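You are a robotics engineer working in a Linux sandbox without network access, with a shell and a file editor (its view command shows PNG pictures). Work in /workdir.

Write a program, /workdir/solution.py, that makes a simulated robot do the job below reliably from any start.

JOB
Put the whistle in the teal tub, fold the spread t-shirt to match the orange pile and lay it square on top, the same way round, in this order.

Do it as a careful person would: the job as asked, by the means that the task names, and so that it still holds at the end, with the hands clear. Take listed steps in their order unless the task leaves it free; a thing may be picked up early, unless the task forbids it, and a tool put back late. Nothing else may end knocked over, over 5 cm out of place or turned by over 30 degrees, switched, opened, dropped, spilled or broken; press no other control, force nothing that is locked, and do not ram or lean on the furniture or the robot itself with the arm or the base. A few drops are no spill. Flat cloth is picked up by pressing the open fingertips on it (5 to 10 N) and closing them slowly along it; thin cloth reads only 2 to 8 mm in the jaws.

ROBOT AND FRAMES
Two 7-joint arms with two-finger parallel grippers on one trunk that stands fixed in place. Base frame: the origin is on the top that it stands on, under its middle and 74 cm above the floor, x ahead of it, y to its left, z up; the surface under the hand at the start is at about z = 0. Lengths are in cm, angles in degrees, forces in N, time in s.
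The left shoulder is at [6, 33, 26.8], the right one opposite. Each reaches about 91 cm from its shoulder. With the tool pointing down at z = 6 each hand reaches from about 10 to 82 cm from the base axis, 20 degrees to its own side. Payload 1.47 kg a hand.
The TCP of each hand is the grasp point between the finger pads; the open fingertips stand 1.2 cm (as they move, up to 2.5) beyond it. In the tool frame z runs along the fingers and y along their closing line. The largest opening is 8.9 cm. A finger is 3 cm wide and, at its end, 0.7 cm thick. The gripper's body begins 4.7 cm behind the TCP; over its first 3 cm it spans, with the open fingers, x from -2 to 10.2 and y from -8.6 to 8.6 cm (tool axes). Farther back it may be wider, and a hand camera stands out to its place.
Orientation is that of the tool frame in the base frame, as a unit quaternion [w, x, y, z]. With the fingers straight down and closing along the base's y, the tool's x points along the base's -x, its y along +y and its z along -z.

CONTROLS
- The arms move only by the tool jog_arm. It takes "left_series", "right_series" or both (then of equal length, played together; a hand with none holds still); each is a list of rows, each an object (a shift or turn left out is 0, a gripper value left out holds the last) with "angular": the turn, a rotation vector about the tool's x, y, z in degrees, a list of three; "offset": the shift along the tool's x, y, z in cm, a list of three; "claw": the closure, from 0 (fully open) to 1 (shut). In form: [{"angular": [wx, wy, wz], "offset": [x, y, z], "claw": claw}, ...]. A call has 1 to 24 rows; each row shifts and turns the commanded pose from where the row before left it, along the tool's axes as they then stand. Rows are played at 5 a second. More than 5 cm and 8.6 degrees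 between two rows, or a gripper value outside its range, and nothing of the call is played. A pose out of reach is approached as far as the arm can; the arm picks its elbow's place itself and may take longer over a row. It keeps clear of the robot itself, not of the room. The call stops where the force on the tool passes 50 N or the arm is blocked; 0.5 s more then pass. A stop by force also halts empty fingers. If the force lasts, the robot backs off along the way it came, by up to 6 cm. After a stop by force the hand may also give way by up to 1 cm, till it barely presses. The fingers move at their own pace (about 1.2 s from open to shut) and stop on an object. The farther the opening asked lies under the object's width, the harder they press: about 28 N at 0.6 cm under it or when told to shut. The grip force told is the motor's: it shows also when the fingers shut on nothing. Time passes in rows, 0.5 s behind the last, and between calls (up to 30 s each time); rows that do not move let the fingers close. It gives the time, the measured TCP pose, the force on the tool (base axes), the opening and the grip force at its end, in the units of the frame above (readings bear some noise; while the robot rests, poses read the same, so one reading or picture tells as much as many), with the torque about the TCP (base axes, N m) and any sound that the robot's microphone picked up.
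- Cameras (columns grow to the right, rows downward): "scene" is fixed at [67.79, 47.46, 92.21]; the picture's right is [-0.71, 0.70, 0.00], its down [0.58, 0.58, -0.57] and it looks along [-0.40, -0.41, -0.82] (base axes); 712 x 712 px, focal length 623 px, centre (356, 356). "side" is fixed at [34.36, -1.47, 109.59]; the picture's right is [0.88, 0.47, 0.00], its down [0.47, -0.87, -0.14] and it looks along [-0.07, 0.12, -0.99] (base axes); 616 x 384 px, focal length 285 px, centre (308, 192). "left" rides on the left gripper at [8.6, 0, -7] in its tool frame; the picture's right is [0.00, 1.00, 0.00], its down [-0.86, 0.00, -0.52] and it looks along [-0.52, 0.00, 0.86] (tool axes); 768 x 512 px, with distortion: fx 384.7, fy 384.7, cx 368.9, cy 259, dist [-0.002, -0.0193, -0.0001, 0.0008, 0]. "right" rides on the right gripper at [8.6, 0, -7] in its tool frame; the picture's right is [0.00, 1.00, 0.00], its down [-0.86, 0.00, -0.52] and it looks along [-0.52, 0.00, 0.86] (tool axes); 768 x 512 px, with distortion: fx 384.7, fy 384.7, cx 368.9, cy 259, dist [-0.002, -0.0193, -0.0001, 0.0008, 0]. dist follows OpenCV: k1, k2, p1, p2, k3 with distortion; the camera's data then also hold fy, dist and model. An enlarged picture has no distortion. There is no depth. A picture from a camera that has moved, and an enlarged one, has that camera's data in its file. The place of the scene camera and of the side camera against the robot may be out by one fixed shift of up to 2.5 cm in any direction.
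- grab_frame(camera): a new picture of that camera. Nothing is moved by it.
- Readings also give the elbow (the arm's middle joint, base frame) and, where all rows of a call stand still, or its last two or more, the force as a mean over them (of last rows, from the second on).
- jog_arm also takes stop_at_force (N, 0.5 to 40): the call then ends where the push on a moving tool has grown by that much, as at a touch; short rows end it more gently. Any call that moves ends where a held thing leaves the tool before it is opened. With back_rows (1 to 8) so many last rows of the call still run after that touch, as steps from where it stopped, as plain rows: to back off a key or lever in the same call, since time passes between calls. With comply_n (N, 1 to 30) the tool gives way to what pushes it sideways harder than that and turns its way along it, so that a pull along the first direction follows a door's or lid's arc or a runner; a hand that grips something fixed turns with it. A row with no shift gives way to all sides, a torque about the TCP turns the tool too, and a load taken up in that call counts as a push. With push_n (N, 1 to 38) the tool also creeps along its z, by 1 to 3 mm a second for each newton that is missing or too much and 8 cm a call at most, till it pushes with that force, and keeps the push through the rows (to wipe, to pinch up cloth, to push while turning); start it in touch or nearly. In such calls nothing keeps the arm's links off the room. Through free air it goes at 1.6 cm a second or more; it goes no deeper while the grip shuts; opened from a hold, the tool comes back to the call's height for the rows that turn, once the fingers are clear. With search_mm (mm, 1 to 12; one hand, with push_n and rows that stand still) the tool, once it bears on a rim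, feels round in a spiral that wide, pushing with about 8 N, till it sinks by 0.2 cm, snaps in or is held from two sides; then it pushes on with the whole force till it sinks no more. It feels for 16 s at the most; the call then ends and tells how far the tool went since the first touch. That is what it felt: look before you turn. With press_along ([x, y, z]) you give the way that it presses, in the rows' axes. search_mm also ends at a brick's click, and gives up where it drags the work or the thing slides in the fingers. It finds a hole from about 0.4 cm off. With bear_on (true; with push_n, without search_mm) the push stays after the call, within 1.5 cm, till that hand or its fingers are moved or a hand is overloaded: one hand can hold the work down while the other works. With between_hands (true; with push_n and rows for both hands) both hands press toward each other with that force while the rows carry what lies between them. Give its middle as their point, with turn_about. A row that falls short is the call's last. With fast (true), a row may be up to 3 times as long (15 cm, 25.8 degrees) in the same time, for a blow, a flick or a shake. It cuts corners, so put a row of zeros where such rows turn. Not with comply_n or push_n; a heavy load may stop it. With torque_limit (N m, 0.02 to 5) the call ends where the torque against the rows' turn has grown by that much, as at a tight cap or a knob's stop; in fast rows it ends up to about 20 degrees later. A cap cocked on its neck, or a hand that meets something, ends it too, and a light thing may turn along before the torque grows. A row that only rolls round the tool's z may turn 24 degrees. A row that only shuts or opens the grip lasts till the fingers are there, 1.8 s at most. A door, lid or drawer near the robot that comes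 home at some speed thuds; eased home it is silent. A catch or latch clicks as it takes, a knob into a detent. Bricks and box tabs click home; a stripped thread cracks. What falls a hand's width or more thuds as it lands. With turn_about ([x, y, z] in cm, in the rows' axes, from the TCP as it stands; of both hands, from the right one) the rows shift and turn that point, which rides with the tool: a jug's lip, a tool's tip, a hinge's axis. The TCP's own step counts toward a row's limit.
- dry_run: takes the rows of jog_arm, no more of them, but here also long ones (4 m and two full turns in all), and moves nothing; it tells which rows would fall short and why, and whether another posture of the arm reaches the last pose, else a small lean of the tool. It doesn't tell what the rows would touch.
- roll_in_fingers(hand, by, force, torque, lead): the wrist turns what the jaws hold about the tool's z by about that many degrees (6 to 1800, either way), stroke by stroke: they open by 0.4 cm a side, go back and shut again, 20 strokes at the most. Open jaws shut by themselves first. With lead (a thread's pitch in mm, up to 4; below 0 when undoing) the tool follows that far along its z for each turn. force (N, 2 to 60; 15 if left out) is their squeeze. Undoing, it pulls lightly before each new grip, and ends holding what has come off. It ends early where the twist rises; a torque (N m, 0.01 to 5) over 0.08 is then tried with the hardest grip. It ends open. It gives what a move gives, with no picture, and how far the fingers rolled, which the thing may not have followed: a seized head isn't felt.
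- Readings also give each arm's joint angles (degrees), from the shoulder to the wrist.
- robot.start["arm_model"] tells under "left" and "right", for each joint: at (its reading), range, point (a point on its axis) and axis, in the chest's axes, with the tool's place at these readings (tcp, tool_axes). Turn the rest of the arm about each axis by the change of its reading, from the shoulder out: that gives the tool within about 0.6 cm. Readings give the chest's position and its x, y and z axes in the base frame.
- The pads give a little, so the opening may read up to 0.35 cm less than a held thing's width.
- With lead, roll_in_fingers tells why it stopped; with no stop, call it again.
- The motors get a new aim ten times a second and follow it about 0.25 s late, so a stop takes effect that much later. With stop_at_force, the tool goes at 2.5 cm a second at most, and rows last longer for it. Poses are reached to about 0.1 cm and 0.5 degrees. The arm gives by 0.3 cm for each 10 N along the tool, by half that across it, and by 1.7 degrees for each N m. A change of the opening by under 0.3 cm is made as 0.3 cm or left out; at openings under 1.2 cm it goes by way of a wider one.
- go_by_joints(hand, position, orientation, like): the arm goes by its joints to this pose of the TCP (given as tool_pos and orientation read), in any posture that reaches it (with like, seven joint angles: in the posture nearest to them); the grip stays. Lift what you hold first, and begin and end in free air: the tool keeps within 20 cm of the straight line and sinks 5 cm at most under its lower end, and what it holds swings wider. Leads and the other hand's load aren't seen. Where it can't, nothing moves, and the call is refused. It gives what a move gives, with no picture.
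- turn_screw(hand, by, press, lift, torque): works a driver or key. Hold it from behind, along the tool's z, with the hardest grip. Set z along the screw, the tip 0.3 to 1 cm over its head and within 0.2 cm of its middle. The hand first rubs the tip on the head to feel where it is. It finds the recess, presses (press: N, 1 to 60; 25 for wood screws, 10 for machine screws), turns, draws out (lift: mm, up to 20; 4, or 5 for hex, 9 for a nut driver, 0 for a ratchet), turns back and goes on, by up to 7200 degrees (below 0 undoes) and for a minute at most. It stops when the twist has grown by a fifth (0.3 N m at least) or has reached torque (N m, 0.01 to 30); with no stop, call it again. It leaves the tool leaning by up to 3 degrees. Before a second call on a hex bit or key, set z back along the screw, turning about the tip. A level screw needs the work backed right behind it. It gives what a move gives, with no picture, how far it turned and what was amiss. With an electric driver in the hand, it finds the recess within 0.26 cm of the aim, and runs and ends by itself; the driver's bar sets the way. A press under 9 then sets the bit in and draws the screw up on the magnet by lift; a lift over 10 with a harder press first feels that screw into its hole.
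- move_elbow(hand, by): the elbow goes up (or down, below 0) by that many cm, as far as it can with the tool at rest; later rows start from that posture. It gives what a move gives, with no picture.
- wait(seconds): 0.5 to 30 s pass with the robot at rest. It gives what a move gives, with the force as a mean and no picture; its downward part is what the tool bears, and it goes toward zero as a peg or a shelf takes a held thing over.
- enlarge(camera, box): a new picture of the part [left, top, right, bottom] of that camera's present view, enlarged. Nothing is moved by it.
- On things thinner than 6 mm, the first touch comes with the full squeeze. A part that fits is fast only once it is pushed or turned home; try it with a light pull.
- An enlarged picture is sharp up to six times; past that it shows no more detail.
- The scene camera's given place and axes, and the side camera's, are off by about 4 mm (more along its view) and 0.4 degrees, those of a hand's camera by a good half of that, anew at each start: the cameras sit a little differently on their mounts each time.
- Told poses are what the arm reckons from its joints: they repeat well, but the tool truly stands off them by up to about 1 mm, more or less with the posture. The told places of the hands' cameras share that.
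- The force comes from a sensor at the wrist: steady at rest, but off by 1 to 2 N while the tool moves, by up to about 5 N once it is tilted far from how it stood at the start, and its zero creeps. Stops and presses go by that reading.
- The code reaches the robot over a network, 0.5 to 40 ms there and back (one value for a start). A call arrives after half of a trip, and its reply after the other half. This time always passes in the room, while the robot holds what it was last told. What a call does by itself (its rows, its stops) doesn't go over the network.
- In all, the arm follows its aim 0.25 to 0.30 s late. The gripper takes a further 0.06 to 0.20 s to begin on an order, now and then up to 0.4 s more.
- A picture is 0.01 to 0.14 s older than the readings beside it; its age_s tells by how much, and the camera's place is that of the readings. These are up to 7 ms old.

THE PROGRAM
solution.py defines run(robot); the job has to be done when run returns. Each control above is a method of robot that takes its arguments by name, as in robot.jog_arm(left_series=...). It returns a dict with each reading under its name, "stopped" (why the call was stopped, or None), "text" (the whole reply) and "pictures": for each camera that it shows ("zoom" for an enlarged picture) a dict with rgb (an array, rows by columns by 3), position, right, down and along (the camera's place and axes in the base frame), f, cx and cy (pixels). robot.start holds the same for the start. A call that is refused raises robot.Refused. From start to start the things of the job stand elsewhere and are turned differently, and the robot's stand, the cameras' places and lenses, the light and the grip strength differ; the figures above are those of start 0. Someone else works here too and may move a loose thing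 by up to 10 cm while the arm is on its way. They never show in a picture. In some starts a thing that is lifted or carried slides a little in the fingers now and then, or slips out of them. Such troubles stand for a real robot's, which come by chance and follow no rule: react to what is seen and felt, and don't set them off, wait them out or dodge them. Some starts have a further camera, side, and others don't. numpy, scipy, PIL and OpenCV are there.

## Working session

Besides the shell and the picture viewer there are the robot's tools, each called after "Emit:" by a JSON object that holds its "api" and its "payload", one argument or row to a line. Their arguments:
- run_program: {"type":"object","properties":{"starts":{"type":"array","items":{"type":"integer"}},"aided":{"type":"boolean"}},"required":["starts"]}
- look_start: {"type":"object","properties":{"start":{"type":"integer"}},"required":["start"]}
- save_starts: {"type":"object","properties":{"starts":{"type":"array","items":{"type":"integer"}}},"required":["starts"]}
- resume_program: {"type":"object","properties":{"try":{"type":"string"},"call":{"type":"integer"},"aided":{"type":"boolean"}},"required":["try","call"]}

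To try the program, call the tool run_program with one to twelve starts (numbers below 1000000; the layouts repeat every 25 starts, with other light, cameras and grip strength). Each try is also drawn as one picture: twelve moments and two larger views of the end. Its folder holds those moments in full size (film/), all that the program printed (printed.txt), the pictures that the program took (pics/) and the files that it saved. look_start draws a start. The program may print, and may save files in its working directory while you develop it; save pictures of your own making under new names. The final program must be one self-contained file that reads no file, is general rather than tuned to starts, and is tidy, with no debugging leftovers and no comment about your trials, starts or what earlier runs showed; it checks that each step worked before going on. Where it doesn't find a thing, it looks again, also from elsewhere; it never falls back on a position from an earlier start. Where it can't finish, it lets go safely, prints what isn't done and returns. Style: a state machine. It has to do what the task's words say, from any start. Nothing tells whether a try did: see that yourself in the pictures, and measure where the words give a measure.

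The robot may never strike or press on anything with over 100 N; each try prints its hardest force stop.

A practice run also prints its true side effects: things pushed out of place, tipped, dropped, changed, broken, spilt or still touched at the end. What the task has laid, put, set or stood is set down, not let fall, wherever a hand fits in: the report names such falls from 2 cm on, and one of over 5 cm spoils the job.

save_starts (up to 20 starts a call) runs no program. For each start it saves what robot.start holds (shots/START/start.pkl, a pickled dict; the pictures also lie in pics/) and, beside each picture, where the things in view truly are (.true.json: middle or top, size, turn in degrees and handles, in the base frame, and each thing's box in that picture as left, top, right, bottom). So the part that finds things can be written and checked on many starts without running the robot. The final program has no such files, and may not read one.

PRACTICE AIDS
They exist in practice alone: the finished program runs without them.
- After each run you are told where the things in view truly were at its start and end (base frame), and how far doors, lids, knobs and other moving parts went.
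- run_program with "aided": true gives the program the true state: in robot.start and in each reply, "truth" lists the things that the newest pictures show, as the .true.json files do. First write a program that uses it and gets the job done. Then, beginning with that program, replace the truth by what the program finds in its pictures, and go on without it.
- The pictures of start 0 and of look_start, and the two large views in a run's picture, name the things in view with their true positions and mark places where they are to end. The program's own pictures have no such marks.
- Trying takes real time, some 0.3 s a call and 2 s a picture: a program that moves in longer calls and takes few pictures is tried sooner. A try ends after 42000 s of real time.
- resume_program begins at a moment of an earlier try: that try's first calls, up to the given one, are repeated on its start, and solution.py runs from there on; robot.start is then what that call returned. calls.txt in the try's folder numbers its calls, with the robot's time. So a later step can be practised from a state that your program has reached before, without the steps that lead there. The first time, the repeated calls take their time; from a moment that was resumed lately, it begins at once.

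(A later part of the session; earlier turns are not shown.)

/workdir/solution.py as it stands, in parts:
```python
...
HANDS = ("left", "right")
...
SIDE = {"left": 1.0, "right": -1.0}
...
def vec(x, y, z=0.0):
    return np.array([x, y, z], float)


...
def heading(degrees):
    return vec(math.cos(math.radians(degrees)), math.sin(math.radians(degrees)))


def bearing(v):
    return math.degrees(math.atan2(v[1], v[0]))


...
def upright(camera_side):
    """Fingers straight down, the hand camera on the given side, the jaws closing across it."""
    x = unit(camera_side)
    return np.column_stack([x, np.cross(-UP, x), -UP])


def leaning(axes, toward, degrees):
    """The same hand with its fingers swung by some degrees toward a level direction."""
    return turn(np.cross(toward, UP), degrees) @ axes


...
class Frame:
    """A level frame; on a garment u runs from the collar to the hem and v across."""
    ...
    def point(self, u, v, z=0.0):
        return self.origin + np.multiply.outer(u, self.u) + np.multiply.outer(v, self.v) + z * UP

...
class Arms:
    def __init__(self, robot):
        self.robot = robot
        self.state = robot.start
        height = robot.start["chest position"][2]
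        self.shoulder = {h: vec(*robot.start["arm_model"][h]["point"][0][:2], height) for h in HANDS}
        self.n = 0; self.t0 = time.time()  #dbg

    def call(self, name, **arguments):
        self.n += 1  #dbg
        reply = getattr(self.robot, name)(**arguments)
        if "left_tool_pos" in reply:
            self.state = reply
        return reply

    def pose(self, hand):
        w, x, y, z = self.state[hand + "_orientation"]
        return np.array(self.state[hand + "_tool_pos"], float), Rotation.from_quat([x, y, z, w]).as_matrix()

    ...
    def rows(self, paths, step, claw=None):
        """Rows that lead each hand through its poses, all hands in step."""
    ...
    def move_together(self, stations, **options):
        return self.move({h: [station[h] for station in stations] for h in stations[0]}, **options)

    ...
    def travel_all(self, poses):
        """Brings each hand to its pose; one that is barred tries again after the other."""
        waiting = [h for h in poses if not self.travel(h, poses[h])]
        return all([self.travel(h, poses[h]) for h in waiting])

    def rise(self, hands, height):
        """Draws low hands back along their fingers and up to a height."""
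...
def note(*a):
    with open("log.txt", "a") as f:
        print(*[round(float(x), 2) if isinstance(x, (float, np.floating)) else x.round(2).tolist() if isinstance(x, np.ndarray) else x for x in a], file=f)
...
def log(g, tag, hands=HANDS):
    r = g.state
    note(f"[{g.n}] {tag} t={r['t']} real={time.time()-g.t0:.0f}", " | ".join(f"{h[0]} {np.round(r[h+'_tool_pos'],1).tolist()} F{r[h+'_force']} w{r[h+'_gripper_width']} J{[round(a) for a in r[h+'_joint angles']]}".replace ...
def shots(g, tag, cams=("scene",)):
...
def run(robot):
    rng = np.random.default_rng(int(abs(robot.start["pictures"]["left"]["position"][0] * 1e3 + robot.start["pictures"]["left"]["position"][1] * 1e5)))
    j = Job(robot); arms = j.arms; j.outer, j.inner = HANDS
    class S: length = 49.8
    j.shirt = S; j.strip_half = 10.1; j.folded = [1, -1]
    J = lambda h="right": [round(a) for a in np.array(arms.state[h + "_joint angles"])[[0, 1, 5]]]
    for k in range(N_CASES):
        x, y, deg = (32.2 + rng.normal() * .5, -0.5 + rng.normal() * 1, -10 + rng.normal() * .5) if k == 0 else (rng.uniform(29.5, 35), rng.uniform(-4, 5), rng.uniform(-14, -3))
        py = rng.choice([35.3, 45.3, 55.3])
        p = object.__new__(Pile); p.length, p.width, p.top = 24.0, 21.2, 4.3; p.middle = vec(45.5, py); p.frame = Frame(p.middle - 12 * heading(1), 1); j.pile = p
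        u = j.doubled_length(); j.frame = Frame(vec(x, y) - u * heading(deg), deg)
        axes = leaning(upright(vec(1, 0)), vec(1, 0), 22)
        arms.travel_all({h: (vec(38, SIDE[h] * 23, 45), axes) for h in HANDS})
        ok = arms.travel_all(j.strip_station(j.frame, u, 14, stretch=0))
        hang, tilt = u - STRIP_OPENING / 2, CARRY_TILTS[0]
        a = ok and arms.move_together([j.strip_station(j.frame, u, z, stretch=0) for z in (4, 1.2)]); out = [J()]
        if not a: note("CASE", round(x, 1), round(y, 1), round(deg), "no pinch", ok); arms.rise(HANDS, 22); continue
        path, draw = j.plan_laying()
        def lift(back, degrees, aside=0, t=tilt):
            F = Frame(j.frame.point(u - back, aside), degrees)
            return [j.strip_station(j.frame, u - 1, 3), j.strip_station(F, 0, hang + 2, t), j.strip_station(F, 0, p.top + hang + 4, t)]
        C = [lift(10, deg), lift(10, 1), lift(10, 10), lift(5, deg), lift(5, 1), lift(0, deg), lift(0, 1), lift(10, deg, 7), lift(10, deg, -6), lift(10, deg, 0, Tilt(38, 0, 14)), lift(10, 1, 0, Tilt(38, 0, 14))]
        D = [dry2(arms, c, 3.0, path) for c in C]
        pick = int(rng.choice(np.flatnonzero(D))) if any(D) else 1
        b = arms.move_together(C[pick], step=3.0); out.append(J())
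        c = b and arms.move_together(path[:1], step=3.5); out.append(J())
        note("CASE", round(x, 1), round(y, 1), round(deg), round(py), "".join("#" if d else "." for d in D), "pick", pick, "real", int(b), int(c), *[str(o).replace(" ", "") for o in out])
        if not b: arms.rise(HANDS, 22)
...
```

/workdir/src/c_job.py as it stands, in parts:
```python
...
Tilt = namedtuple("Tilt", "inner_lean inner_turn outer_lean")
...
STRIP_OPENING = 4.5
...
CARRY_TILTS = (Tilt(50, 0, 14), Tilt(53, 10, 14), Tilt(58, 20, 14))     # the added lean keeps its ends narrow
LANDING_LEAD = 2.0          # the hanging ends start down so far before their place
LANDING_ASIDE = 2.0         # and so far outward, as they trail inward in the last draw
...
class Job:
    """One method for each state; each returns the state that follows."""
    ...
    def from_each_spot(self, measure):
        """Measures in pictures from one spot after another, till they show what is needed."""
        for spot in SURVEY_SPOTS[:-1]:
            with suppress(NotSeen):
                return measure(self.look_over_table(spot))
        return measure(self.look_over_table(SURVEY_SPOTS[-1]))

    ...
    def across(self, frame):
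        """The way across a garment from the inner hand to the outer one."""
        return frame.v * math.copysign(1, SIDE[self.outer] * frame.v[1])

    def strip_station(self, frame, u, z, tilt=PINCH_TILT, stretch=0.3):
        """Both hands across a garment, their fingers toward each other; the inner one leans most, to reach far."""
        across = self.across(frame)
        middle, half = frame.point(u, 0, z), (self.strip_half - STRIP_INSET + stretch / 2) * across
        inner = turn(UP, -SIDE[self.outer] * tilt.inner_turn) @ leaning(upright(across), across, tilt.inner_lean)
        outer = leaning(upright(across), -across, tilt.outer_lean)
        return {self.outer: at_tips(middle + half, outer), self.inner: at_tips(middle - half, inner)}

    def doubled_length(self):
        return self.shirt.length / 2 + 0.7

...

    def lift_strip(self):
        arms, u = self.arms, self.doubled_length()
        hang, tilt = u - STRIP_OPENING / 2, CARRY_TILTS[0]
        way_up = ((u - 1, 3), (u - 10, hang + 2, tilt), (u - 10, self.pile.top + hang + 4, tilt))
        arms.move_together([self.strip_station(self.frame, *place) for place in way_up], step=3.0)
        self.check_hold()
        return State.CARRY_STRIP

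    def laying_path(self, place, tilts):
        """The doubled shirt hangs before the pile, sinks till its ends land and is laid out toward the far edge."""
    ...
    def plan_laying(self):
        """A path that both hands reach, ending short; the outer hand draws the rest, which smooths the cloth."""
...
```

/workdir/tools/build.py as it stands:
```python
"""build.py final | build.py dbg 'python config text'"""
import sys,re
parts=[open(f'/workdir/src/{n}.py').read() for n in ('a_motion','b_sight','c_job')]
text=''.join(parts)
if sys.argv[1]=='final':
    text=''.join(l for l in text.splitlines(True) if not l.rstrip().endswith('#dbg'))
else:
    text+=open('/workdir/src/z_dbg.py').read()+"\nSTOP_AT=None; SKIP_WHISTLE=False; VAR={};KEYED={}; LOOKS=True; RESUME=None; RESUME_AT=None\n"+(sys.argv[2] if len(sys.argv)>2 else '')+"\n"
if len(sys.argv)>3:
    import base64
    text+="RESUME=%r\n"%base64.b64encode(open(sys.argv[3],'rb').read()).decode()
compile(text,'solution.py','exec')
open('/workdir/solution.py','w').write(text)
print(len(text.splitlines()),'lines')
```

```bash
cd /workdir && python3 tools/build.py final; cat runs/026_start*/log.txt | grep "^CASE" | cut -c6-120; echo; grep -v "^laying\|^CASE" runs/026_start700/log.txt | cut -c1-220; grep -B3 -A1 "!! " runs/026_start700/log.txt | grep CASE; cat runs/026_start*/dry.txt | sed 's/[0-9.]\+/N/g' | cut -c1-130 | sed 's/row N\(, N\)*/row N/' | sort | uniq -c | sort -rn | head -8
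```

```text
1268 lines
32.5 0.4 -10 45 ########.## pick 9 real 1 0 [104,6,37] [130,-51,-60] [176,-26,-42]
30.7 4.3 -11 35 ########.## pick 5 real 1 1 [143,-63,-40] [53,-47,34] [70,6,21]
30.5 -3.3 -9 55 ..######..# pick 6 real 1 1 [63,-4,33] [38,-48,58] [74,40,28]
32.5 -2.8 -10 55 .#######.## pick 1 real 1 1 [78,0,34] [39,-64,59] [69,40,28]
30.3 3.2 -6 35 ########.## pick 6 real 1 1 [136,-68,-34] [58,-44,44] [76,6,21]
29.8 5.0 -12 45 ########.## pick 0 real 1 0 [147,-59,-42] [131,-50,-49] [175,-27,-34]
29.6 1.7 -7 45 .#######.## pick 7 real 1 0 [133,-65,-35] [140,-52,-49] [176,-30,-36]
32.6 1.2 -11 55 ########.## pick 3 real 1 0 [132,-67,-35] [127,-63,-53] [176,-27,-34]
34.2 0.4 -12 35 ########.## pick 3 real 1 0 [99,7,37] [124,-62,-52] [175,-32,-36]
34.8 -0.4 -7 35 ########### pick 6 real 1 1 [126,-58,-20] [60,-42,48] [82,6,22]
32.3 -1.3 -5 55 ########.## pick 4 real 1 1 [122,-54,-18] [54,-56,50] [83,40,30]
33.5 -0.2 -4 45 ########### pick 9 real 1 1 [126,-57,-17] [46,-56,56] [64,24,21]
30.2 2.2 -12 55 ########.## pick 2 real 1 1 [138,-64,-42] [62,-54,47] [83,40,30]
33.3 4.6 -12 55 ########### pick 7 real 1 0 [142,-66,-40] [147,-48,-49] [175,-28,-36]
32.4 -1.3 -10 35 ########.## pick 4 real 1 1 [102,2,34] [48,-53,51] [68,6,21]
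31.3 0.4 -7 45 ########.## pick 0 real 1 1 [92,3,35] [41,-69,50] [56,25,20]
32.7 -0.0 -9 35 ########.## pick 7 real 1 1 [87,4,36] [54,-49,31] [63,6,20]
32.8 1.0 -6 35 ########### pick 6 real 1 1 [130,-62,-27] [59,-43,47] [80,6,22]
34.1 1.1 -11 35 ########.## pick 9 real 1 1 [131,-60,-29] [44,-53,50] [57,6,20]
34.8 0.9 -10 35 ########### pick 4 real 1 1 [130,-61,-28] [58,-47,45] [78,6,22]
34.7 -2.6 -10 55 ########.## pick 6 real 1 1 [83,4,37] [49,-42,54] [81,39,29]
31.9 -0.7 -10 35 ########.## pick 2 real 1 1 [95,2,34] [52,-56,55] [69,6,21]
32.3 4.8 -10 45 ########### pick 2 real 1 1 [142,-67,-38] [66,-47,43] [81,24,26]
33.1 -1.8 -7 45 ########### pick 9 real 1 1 [75,3,37] [39,-61,59] [56,25,21]
30.3 3.0 -6 55 ########.## pick 6 real 1 1 [135,-67,-34] [58,-44,44] [83,40,30]
30.9 2.0 -6 35 ########.## pick 5 real 1 1 [103,6,37] [50,-48,41] [69,6,21]
34.4 -3.5 -9 55 ########### pick 2 real 1 1 [78,3,38] [46,-54,61] [78,39,28]
29.6 -3.9 -5 55 ..######..# pick 5 real 1 1 [63,-4,35] [34,-57,57] [70,41,28]
32.1 -1.2 -10 35 ########.## pick 5 real 1 1 [96,1,34] [43,-52,45] [64,6,21]
30.3 -1.4 -11 45 .#######.## pick 2 real 1 1 [85,-2,31] [46,-59,60] [67,24,22]
34.3 -0.6 -9 55 ########### pick 1 real 1 1 [126,-57,-23] [54,-58,47] [81,40,30]
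30.4 1.3 -7 55 ########.## pick 7 real 1 0 [117,6,38] [127,-45,-40] [176,-22,-32]
34.6 2.4 -14 45 ########### pick 10 real 1 1 [136,-65,-37] [54,-44,50] [68,24,23]
29.6 3.7 -6 55 ########.## pick 0 real 1 0 [138,-66,-36] [133,-59,-52] [175,-22,-31]
31.9 0.6 -3 55 ########### pick 2 real 1 1 [128,-61,-22] [56,-56,54] [82,40,29]

!! None ['right hand out of reach, approached as far as the arm can: row 7 (row 7: joint 1 at its end (1 is at the shoulder); short by 1.7 cm and 1.0 degrees)']
!! miss 21.25
!! travel stopped (right hand): the force on the tool passed its limit at 60 N (the readings are from after the stop) (hand on the other arm); the commanded pose is now the measured one
!! refused right [38.0, -23.0, 45.0] [0.93, 0.0, 0.37] [0.37, 0.0, -0.93]
!! refused left [33.4, 2.3, 16.7] [0.17, 0.98, -0.14] [-0.02, -0.14, -0.99]
!! refused right [38.0, -23.0, 45.0] [0.93, 0.0, 0.37] [0.37, 0.0, -0.93]
!! refused right [38.0, -23.0, 45.0] [0.93, 0.0, 0.37] [0.37, 0.0, -0.93]
!! None ['right hand out of reach, approached as far as the arm can: row 6 (row 6: joint 1 at its end (1 is at the shoulder); short by 1.4 cm and 1.0 degrees)']
!! miss 18.91
!! None ['right hand out of reach, approached as far as the arm can: row 6 (row 6: joint 1 at its end (1 is at the shoulder); short by 2.7 cm and 1.0 degrees)']
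!! miss 18.86
CASE 32.5 0.4 -10 45 ########.## pick 9 real 1 0 [104,6,37] [130,-51,-60] [176,-26,-42]
CASE 30.7 4.3 -11 35 ########.## pick 5 real 1 1 [143,-63,-40] [53,-47,34] [70,6,21]
CASE 30.5 -3.3 -9 55 ..######..# pick 6 real 1 1 [63,-4,33] [38,-48,58] [74,40,28]
CASE 32.5 -2.8 -10 55 .#######.## pick 1 real 1 1 [78,0,34] [39,-64,59] [69,40,28]
CASE 30.3 3.2 -6 35 ########.## pick 6 real 1 1 [136,-68,-34] [58,-44,44] [76,6,21]
CASE 29.8 5.0 -12 45 ########.## pick 0 real 1 0 [147,-59,-42] [131,-50,-49] [175,-27,-34]
CASE 29.6 1.7 -7 45 .#######.## pick 7 real 1 0 [133,-65,-35] [140,-52,-49] [176,-30,-36]
    352 N every row is in reach
     10 N right hand would fall short: row N (row N: joint N at its end (N is at the shoulder); short by N cm and N degrees; anot
      8 N right hand would fall short: row N (row N: joint N at its end (N is at the shoulder); short by N cm and N degrees
      5 N right hand would fall short: row N (row N: the arm is stretched; short by N cm and N degrees; no clear posture re
      3 N right hand would fall short: row N (row N: the arm is stretched; short by N cm and N degrees; another posture of the arm reac
      3 N right hand would fall short: row N (row N: the arm is stretched; short by N cm and N degrees; another posture of the ar
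      1 N right hand would fall short: row N (row N: the arm would meet the robot's body; short by N cm and N degrees; no c
      1 N right hand would fall short: row N (row N: the arm would meet the robot's body; short by N cm and 
```

```bash
cd /workdir && python3 - <<'E'
def rep(a,b):
    global s
    assert s.count(a)==1,(a,s.count(a))
    s=s.replace(a,b)
p='src/c_job.py'; s=open(p).read()
rep('''    def lift_strip(self):
        arms, u = self.arms, self.doubled_length()
        hang, tilt = u - STRIP_OPENING / 2, CARRY_TILTS[0]
        way_up = ((u - 1, 3), (u - 10, hang + 2, tilt), (u - 10, self.pile.top + hang + 4, tilt))
        arms.move_together([self.strip_station(self.frame, *place) for place in way_up], step=3.0)
''','''    def lift_strip(self):
        """Lifts toward the collar and turns the inner wrist away from its shoulder, where the arm would lock."""
        side, u = SIDE[self.outer], self.doubled_length()
        hang = u - STRIP_OPENING / 2
        skew = side * bearing(self.across(self.frame)) - 90
        aloft = Frame(self.frame.point(u - 10, 0), self.frame.degrees + side * max(0.0, LEAST_SKEW - skew))
        way_up = [self.strip_station(aloft, 0, z, CARRY_TILTS[0]) for z in (hang + 2, self.pile.top + hang + 4)]
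        self.arms.move_together([self.strip_station(self.frame, u - 1, 3)] + way_up, step=3.0)
''')
rep('''LANDING_LEAD = 2.0 ''','''LEAST_SKEW = 4.0            # of the lifted strip, with its inner edge ahead
LANDING_LEAD = 2.0 ''')
open(p,'w').write(s)
E
cat > exp/air.py <<'E'


def dry2(arms, stations, step):
    a = arms.rows({h: [s[h] for s in stations] for h in HANDS}, step)
    return "fall short" not in arms.call("dry_run", **{h + "_series": a[h][:24] for h in HANDS})["text"]
def run(robot):
    global LEAST_SKEW
    rng = np.random.default_rng(int(abs(robot.start["pictures"]["left"]["position"][0] * 1e3 + robot.start["pictures"]["left"]["position"][1] * 1e5)))
    j = Job(robot); arms = j.arms; j.outer, j.inner = HANDS
    class S: length = 49.8
    j.shirt = S; j.strip_half = 10.1; j.folded = [1, -1]; j.check_hold = lambda: None
    J = lambda h="right": [round(a) for a in np.array(arms.state[h + "_joint angles"])[[0, 1, 5]]]
    for k in range(N_CASES):
        bad = k >= N_CASES - 2
        x, y, deg = (31.5, 2.5, -11) if bad else (rng.uniform(29.5, 34), rng.uniform(-3, 6), rng.uniform(-14, -2))
        py = rng.choice([35.3, 45.3, 55.3])
        p = object.__new__(Pile); p.length, p.width, p.top = 24.0, 21.2, 4.3; p.middle = vec(45.5, py); p.frame = Frame(p.middle - 12 * heading(1), 1); j.pile = p
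        u = j.doubled_length(); j.frame = Frame(vec(x, y) - u * heading(deg), deg)
        axes = leaning(upright(vec(1, 0)), vec(1, 0), 22)
        arms.travel_all({h: (vec(38, SIDE[h] * 23, 45), axes) for h in HANDS})
        ok = arms.travel_all(j.strip_station(j.frame, u, 14, stretch=0))
        hang, tilt = u - STRIP_OPENING / 2, CARRY_TILTS[0]
        a = ok and arms.move_together([j.strip_station(j.frame, u, z, stretch=0) for z in (4, 1.2)]); out = [J()]
        if not a: note("CASE", round(x, 1), round(y, 1), round(deg), "no pinch", ok); arms.rise(HANDS, 22); continue
        path, draw = j.plan_laying()
        LEAST_SKEW = -99 if bad else 4.0
        j.lift_strip(); out.append(J()); d = dry2(arms, path[:1], 3.5); out.append(int(d))
        if bad:
            home = {h: arms.pose(h) for h in HANDS}; c0 = j.frame.point(u - 10, 0); z = p.top + hang + 4
            DET = dict(turn=(0, 0, 25, 0, tilt), fwd=(14, 0, 10, 0, tilt), fwdin=(14, -10, 10, 0, tilt), fwdturn=(20, 0, 25, 0, tilt), lean=(6, 0, 10, 0, Tilt(30, 0, 14)), up=(6, 0, 10, 14, tilt), eup=10, edown=-10)
            for name in rng.permutation(list(DET)):
                v = DET[name]
                if isinstance(v, int): arms.call("move_elbow", hand="right", by=v)
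                else: arms.move_together([j.strip_station(Frame(c0 + vec(v[0], v[1]), v[2]), 0, z + v[3], v[4])], step=3.5)
                d = dry2(arms, path[:1], 3.5); out += [name, J(), int(d)]
                if d: break
                arms.move_together([home], step=3.5)
        c = d and arms.move_together(path[:1], step=3.5); out.append(J())
        note("CASE", round(x, 1), round(y, 1), round(deg), round(py), "real", int(c), *[str(o).replace(" ", "") for o in out])
        if not d: break
N_CASES = 8
E
python3 tools/build.py dbg '' && cat exp/air.py >> solution.py
```

```text
1379 lines
```

Emit:
{"api": "run_program", "payload": {
  "starts": [717,700,713,718,723]
}}

```text
start 717: the program ran to its end; ended at 155 s after 69 calls; force stops 0; side effects: none; picture: runs/027_start717/film.png
truly, at the start (base frame, cm): whistle middle [43.6, -24.4, 0.9], turned 88.0 degrees; teal tub top [13.8, 46.8, 0.4], turned 117.0 degrees; orange t-shirt middle [31.9, 7.0, 0.2], its own corners (two of the hem, then the upper outer ends) [[54.4, -15.3, 0.2], [60.6, 20.6, 0.3], [24.0, 36.2, 0.3], [14.8, -17.9, 0.3]], the middle of its top edge [9.8, 10.8, 0.2], 100% lying open; folded orange t-shirt middle [45.5, 55.3, 3.1], turned 91.0 degrees; folded orange t-shirt middle [44.7, 54.8, 1.0], turned 89.0 degrees; teal tub middle [13.8, 46.8, 2.0], turned 117.0 degrees
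truly, at the end (base frame, cm): whistle middle [43.6, -24.4, 0.9], turned 88.0 degrees; teal tub top [13.8, 46.8, 0.4], turned 117.0 degrees; orange t-shirt middle [31.9, 7.0, 0.2], its own corners (two of the hem, then the upper outer ends) [[54.4, -15.3, 0.2], [60.6, 20.6, 0.3], [24.0, 36.2, 0.3], [14.8, -17.9, 0.3]], the middle of its top edge [9.8, 10.8, 0.2], 100% lying open; teal tub middle [13.8, 46.8, 2.0], turned 117.0 degrees; folded orange t-shirt middle [45.5, 55.3, 3.1], turned 91.0 degrees; folded orange t-shirt middle [44.7, 54.8, 1.0], turned 89.0 degrees

start 700: the program ran to its end; ended at 110 s after 47 calls; force stops 0; side effects: none; picture: runs/027_start700/film.png
truly, at the start (base frame, cm): whistle middle [51.2, -26.1, 0.9], turned -80.0 degrees; teal tub top [22.6, 46.7, 0.4], turned 73.0 degrees; orange t-shirt middle [31.9, 0.7, 0.2], its own corners (two of the hem, then the upper outer ends) [[60.1, -13.8, 0.2], [55.1, 22.3, 0.3], [15.6, 26.1, 0.3], [23.1, -28.2, 0.3]], the middle of its top edge [9.7, -2.4, 0.2], 100% lying open; folded orange t-shirt middle [45.5, 45.3, 3.1], turned 91.0 degrees; folded orange t-shirt middle [44.7, 44.8, 1.0], turned 89.0 degrees; teal tub middle [22.6, 46.7, 2.0], turned 73.0 degrees
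truly, at the end (base frame, cm): whistle middle [51.2, -26.1, 0.9], turned -80.0 degrees; teal tub top [22.6, 46.7, 0.4], turned 73.0 degrees; orange t-shirt middle [31.9, 0.7, 0.2], its own corners (two of the hem, then the upper outer ends) [[60.1, -13.8, 0.2], [55.1, 22.3, 0.3], [15.6, 26.1, 0.3], [23.1, -28.2, 0.3]], the middle of its top edge [9.7, -2.4, 0.2], 100% lying open

start 713: the program ran to its end; ended at 164 s after 70 calls; force stops 1, the hardest at 76 N; side effects: none; picture: runs/027_start713/film.png
truly, at the start (base frame, cm): whistle middle [36.5, -38.6, 0.9], turned -19.0 degrees; teal tub top [22.0, 32.2, 0.4], turned 85.0 degrees; orange t-shirt middle [35.4, -7.3, 0.2], its own corners (two of the hem, then the upper outer ends) [[61.9, -24.8, 0.2], [60.8, 11.7, 0.3], [21.9, 19.7, 0.3], [23.5, -35.1, 0.3]], the middle of its top edge [13.0, -8.0, 0.2], 100% lying open; folded orange t-shirt middle [45.5, 35.3, 3.1], turned 91.0 degrees; folded orange t-shirt middle [44.7, 34.8, 1.0], turned 89.0 degrees; teal tub middle [22.0, 32.2, 2.0], turned 85.0 degrees
truly, at the end (base frame, cm): whistle middle [36.5, -38.6, 0.9], turned -19.0 degrees; teal tub top [22.0, 32.2, 0.4], turned 85.0 degrees; orange t-shirt middle [35.4, -7.3, 0.2], its own corners (two of the hem, then the upper outer ends) [[61.9, -24.8, 0.2], [60.8, 11.7, 0.3], [21.9, 19.7, 0.3], [23.5, -35.1, 0.3]], the middle of its top edge [13.0, -8.0, 0.2], 100% lying open; teal tub middle [22.0, 32.2, 2.0], turned 85.0 degrees; folded orange t-shirt middle [45.5, 35.3, 3.1], turned 91.0 degrees; folded orange t-shirt middle [44.7, 34.8, 1.0], turned 89.0 degrees

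start 718: the program ran to its end; ended at 161 s after 69 calls; force stops 1, the hardest at 55 N; side effects: none; picture: runs/027_start718/film.png
truly, at the start (base frame, cm): whistle middle [32.4, -18.5, 0.9], turned -122.0 degrees; teal tub top [15.7, 46.0, 0.4], turned 105.0 degrees; orange t-shirt middle [35.1, 9.0, 0.2], its own corners (two of the hem, then the upper outer ends) [[62.8, -6.5, 0.2], [59.1, 29.8, 0.3], [19.7, 35.0, 0.3], [25.3, -19.6, 0.3]], the middle of its top edge [12.8, 6.7, 0.2], 100% lying open; folded orange t-shirt middle [45.5, 55.3, 3.1], turned 91.0 degrees; folded orange t-shirt middle [44.7, 54.8, 1.0], turned 89.0 degrees; teal tub middle [15.7, 46.0, 2.0], turned 105.0 degrees
truly, at the end (base frame, cm): whistle middle [32.4, -18.5, 0.9], turned -122.0 degrees; teal tub top [15.7, 46.0, 0.4], turned 105.0 degrees; orange t-shirt middle [35.1, 9.0, 0.2], its own corners (two of the hem, then the upper outer ends) [[62.8, -6.5, 0.2], [59.1, 29.8, 0.3], [19.7, 35.0, 0.3], [25.3, -19.6, 0.3]], the middle of its top edge [12.8, 6.7, 0.2], 100% lying open; teal tub middle [15.7, 46.0, 2.0], turned 105.0 degrees; folded orange t-shirt middle [45.5, 55.3, 3.1], turned 91.0 degrees; folded orange t-shirt middle [44.7, 54.8, 1.0], turned 89.0 degrees

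start 723: the program ran to its end; ended at 121 s after 65 calls; force stops 1, the hardest at 72 N; side effects: none; picture: runs/027_start723/film.png
truly, at the start (base frame, cm): whistle middle [26.8, -28.4, 0.9], turned -151.0 degrees; teal tub top [18.2, 58.1, 0.4], turned 99.0 degrees; orange t-shirt middle [36.1, 11.1, 0.2], its own corners (two of the hem, then the upper outer ends) [[64.2, -3.8, 0.2], [59.6, 32.4, 0.3], [20.1, 36.7, 0.3], [27.0, -17.7, 0.3]], the middle of its top edge [13.9, 8.3, 0.2], 100% lying open; folded orange t-shirt middle [45.5, 55.3, 3.1], turned 91.0 degrees; folded orange t-shirt middle [44.7, 54.8, 1.0], turned 89.0 degrees; teal tub middle [18.2, 58.1, 2.0], turned 99.0 degrees
truly, at the end (base frame, cm): whistle middle [26.8, -28.4, 0.9], turned -151.0 degrees; teal tub top [18.2, 58.1, 0.4], turned 99.0 degrees; orange t-shirt middle [36.1, 11.1, 0.2], its own corners (two of the hem, then the upper outer ends) [[64.2, -3.8, 0.2], [59.6, 32.4, 0.3], [20.1, 36.7, 0.3], [27.0, -17.7, 0.3]], the middle of its top edge [13.9, 8.3, 0.2], 100% lying open
```

```bash
cd /workdir && python3 tools/build.py final; for d in runs/027_start*; do echo $d; grep -v "^laying" $d/log.txt | cut -c1-210 | sed 's/^CASE //'; done
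```

```text
1272 lines
runs/027_start700
32.5 3.7 -9 45 real 1 [138,-68,-36] [59,-52,43] 1 [75,24,24]
30.5 5.3 -11 55 real 1 [145,-63,-41] [62,-51,39] 1 [80,40,29]
32.0 -1.3 -13 45 real 1 [90,-1,31] [49,-59,53] 1 [70,24,23]
32.5 1.9 -12 45 real 1 [96,5,33] [56,-54,45] 1 [74,24,24]
31.2 -2.7 -12 35 real 1 [67,-3,32] [34,-62,64] 1 [42,7,20]
32.9 2.4 -13 55 real 0 [99,7,34] [140,-69,-57] 0 [140,-69,-57]
runs/027_start713
29.9 0.3 -9 55 real 1 [91,0,32] [47,-63,54] 1 [73,40,28]
33.3 1.4 -12 45 real 1 [133,-67,-37] [56,-53,46] 1 [74,24,24]
!! refused right [38.0, -23.0, 45.0] [0.93, 0.0, 0.37] [0.37, 0.0, -0.93]
30.9 5.7 -9 45 real 1 [145,-62,-38] [64,-50,38] 1 [79,24,24]
32.0 1.6 -10 45 real 1 [133,-66,-36] [55,-56,47] 1 [74,24,24]
33.2 0.7 -5 55 real 1 [128,-61,-23] [53,-57,50] 1 [79,39,29]
!! travel stopped (left hand): the force on the tool passed its limit at 76 N (the readings are from after the stop); the commanded pose is now the measured one
33.7 4.8 -12 45 real 1 [143,-64,-38] [64,-47,38] 1 [80,24,26]
31.5 2.5 -11 55 real 1 [137,-62,-36] [47,-63,40] 1 fwdturn [59,3,84] 1 [90,42,33]
31.5 2.5 -11 55 real 1 [137,-62,-37] [47,-63,40] 1 eup [47,-63,40] 1 [67,40,26]
runs/027_start717
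32.0 2.1 -4 35 real 1 [147,-17,20] [55,-57,48] 1 [70,6,22]
31.0 1.4 -6 45 real 1 [131,-61,-28] [55,-60,48] 1 [75,24,25]
29.6 2.2 -9 35 real 1 [83,2,32] [53,-59,48] 1 [65,6,21]
!! refused right [38.0, -23.0, 45.0] [0.93, 0.0, 0.37] [0.37, 0.0, -0.93]
32.8 2.5 -7 45 real 1 [134,-67,-32] [56,-54,45] 1 [76,24,24]
32.6 2.7 -4 45 real 1 [99,12,42] [55,-55,46] 1 [74,24,24]
30.9 4.6 -2 45 real 1 [138,-56,-23] [63,-56,41] 1 [82,24,26]
31.5 2.5 -11 55 real 1 [137,-62,-36] [47,-64,40] 1 eup [47,-64,40] 1 [67,41,28]
31.5 2.5 -11 45 real 1 [137,-62,-37] [47,-64,40] 1 fwd [58,-24,57] 1 [80,24,26]
runs/027_start718
33.7 -0.6 -3 35 real 1 [126,-55,-14] [51,-59,53] 1 [70,6,21]
31.8 5.8 -9 35 real 1 [144,-65,-38] [63,-48,38] 1 [74,6,22]
30.6 2.9 -11 55 real 1 [88,3,31] [57,-55,44] 1 [78,40,29]
33.3 -1.7 -5 45 real 1 [121,-52,-14] [53,-62,53] 1 [79,24,25]
!! travel stopped (left hand): the force on the tool passed its limit at 55 N (the readings are from after the stop); the commanded pose is now the measured one
32.9 2.5 -11 35 real 1 [136,-67,-37] [57,-52,44] 1 [72,6,21]
32.6 2.1 -3 45 real 1 [103,13,45] [54,-57,48] 1 [74,24,24]
31.5 2.5 -11 35 real 1 [137,-63,-37] [47,-63,40] 1 edown [-6,-83,85] 1 [-40,-53,67]
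31.5 2.5 -11 35 real 1 [136,-62,-36] [47,-64,40] 1 fwdturn [60,2,84] 1 [81,6,22]
runs/027_start723
31.9 5.1 -9 35 real 1 [142,-66,-37] [61,-50,40] 1 [73,6,21]
30.2 -0.4 -11 45 real 1 [128,-67,-38] [62,-65,47] 1 [86,25,28]
!! refused left [38.0, 23.0, 45.0] [0.93, 0.0, 0.37] [0.37, 0.0, -0.93]
30.3 4.8 -9 35 real 1 [143,-65,-40] [60,-52,40] 1 [72,6,21]
30.3 -1.5 -7 45 real 1 [78,-1,34] [39,-64,61] 1 [60,24,21]
32.4 3.6 -3 35 real 1 [136,-56,-20] [61,-55,43] 1 [79,6,22]
29.5 5.2 -14 55 real 1 [151,-56,-45] [69,-52,35] 1 [86,40,31]
!! refused right [38.0, -23.0, 45.0] [0.93, 0.0, 0.37] [0.37, 0.0, -0.93]
!! travel stopped (left hand): the force on the tool passed its limit at 72 N (the readings are from after the stop); the commanded pose is now the measured one
!! refused left [32.5, 7.6, 16.7] [0.19, 0.97, -0.14] [-0.03, -0.14, -0.99]
!! refused right [30.4, -3.2, 16.8] [0.13, 0.69, 0.71] [0.13, 0.69, -0.71]
!! refused left [32.5, 7.6, 16.7] [0.19, 0.97, -0.14] [-0.03, -0.14, -0.99]
!! refused right [30.4, -3.2, 16.8] [0.13, 0.69, 0.71] [0.13, 0.69, -0.71]
31.5 2.5 -11 no pinch False
!! refused left [38.0, 23.0, 45.0] [0.93, 0.0, 0.37] [0.37, 0.0, -0.93]
!! refused right [38.0, -23.0, 45.0] [0.93, 0.0, 0.37] [0.37, 0.0, -0.93]
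!! refused left [38.0, 23.0, 45.0] [0.93, 0.0, 0.37] [0.37, 0.0, -0.93]
!! refused right [38.0, -23.0, 45.0] [0.93, 0.0, 0.37] [0.37, 0.0, -0.93]
!! refused left [32.5, 7.6, 16.7] [0.19, 0.97, -0.14] [-0.03, -0.14, -0.99]
!! refused right [30.4, -3.2, 16.8] [0.13, 0.69, 0.71] [0.13, 0.69, -0.71]
!! refused left [32.5, 7.6, 16.7] [0.19, 0.97, -0.14] [-0.03, -0.14, -0.99]
31.5 2.5 -11 no pinch False
```

```bash
cd /workdir; for s in 713 718 723; do echo $s; cat runs/027_start$s/printed.txt | head -5; sed -n '30,62p' runs/027_start$s/calls.txt | awk '{printf "%s:%s:%s ",$1,$2,substr($4,1,3)}'; echo; done; ls runs/027_start723/film
```

```text
713
30:77.5:jog 31:77.5:dry 32:80.5:jog 33:82.4:go_ 34:84.8:go_ 35:87.3:go_ 36:90.3:go_ 37:91.7:jog 38:95.0:jog 39:95.0:dry 40:99.3:jog 41:101.8:go_ 42:103.7:go_ 43:106.6:go_ 44:109.6:go_ 45:112.5:go_ 46:113.9:jog 47:117.0:jog 48:117.0:dry 49:120.7:jog 50:122.3:go_ 51:124.7:go_ 52:127.0:go_ 53:129.9:go_ 54:131.2:jog 55:135.4:jog 56:135.4:dry 57:138.1:jog 58:138.1:dry 59:142.6:jog 60:144.9:go_ 61:148.6:go_ 62:151.6:go_ 
718
30:74.8:jog 31:74.8:dry 32:79.0:jog 33:81.2:go_ 34:83.0:go_ 35:84.8:go_ 36:87.2:go_ 37:90.2:go_ 38:92.4:jog 39:96.5:jog 40:96.5:dry 41:99.7:jog 42:101.7:go_ 43:105.1:go_ 44:107.6:go_ 45:110.8:go_ 46:112.2:jog 47:115.4:jog 48:115.4:dry 49:119.4:jog 50:121.4:go_ 51:124.3:go_ 52:126.7:go_ 53:129.6:go_ 54:131.0:jog 55:135.1:jog 56:135.1:dry 57:136.8:mov 58:136.8:dry 59:139.2:jog 60:141.1:go_ 61:144.0:go_ 62:146.3:go_ 
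723
30:72.2:jog 31:72.2:dry 32:75.7:jog 33:78.4:go_ 34:81.5:go_ 35:83.8:go_ 36:86.8:go_ 37:88.1:jog 38:92.1:jog 39:92.1:dry 40:94.6:jog 41:96.5:go_ 42:99.0:go_ 43:101.1:go_ 44:103.8:go_ 45:105.2:jog 46:108.5:jog 47:108.5:dry 48:112.5:jog 49:115.0:go_ 50:117.0:go_ 51:120.1:go_ 52:121.0:jog 
00_0s.png
01_13s.png
02_20s.png
03_35s.png
04_50s.png
05_57s.png
06_72s.png
07_78s.png
08_92s.png
09_105s.png
10_112s.png
11_121s.png
```

View /workdir/runs/027_start723/film.png

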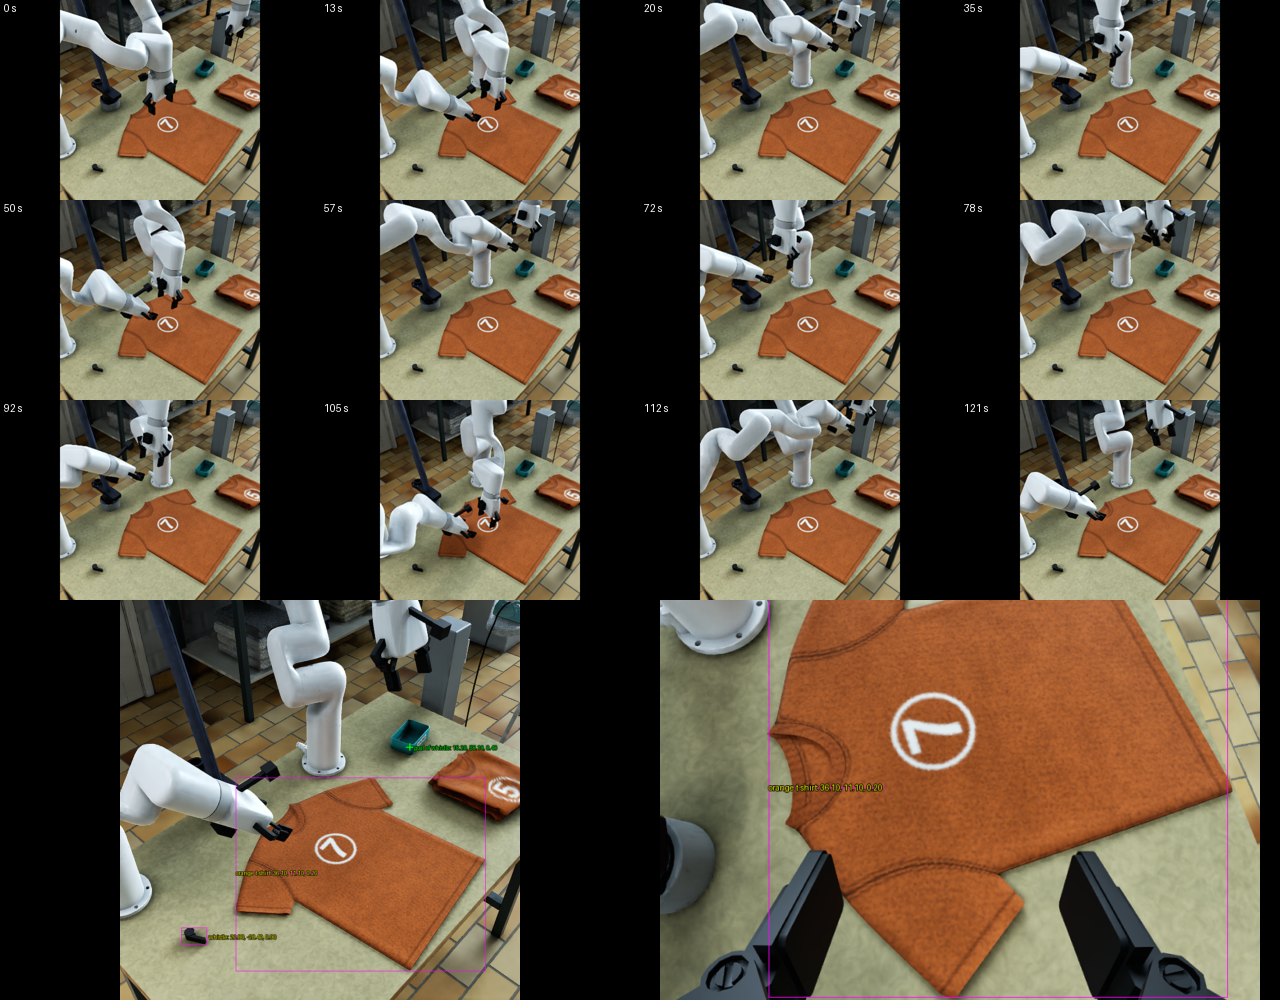

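```bash
cd /workdir && wc -l src/*.py solution.py
```

```text
   311 src/a_motion.py
   346 src/b_sight.py
   654 src/c_job.py
    65 src/z_dbg.py
  1272 solution.py
  2648 total
```

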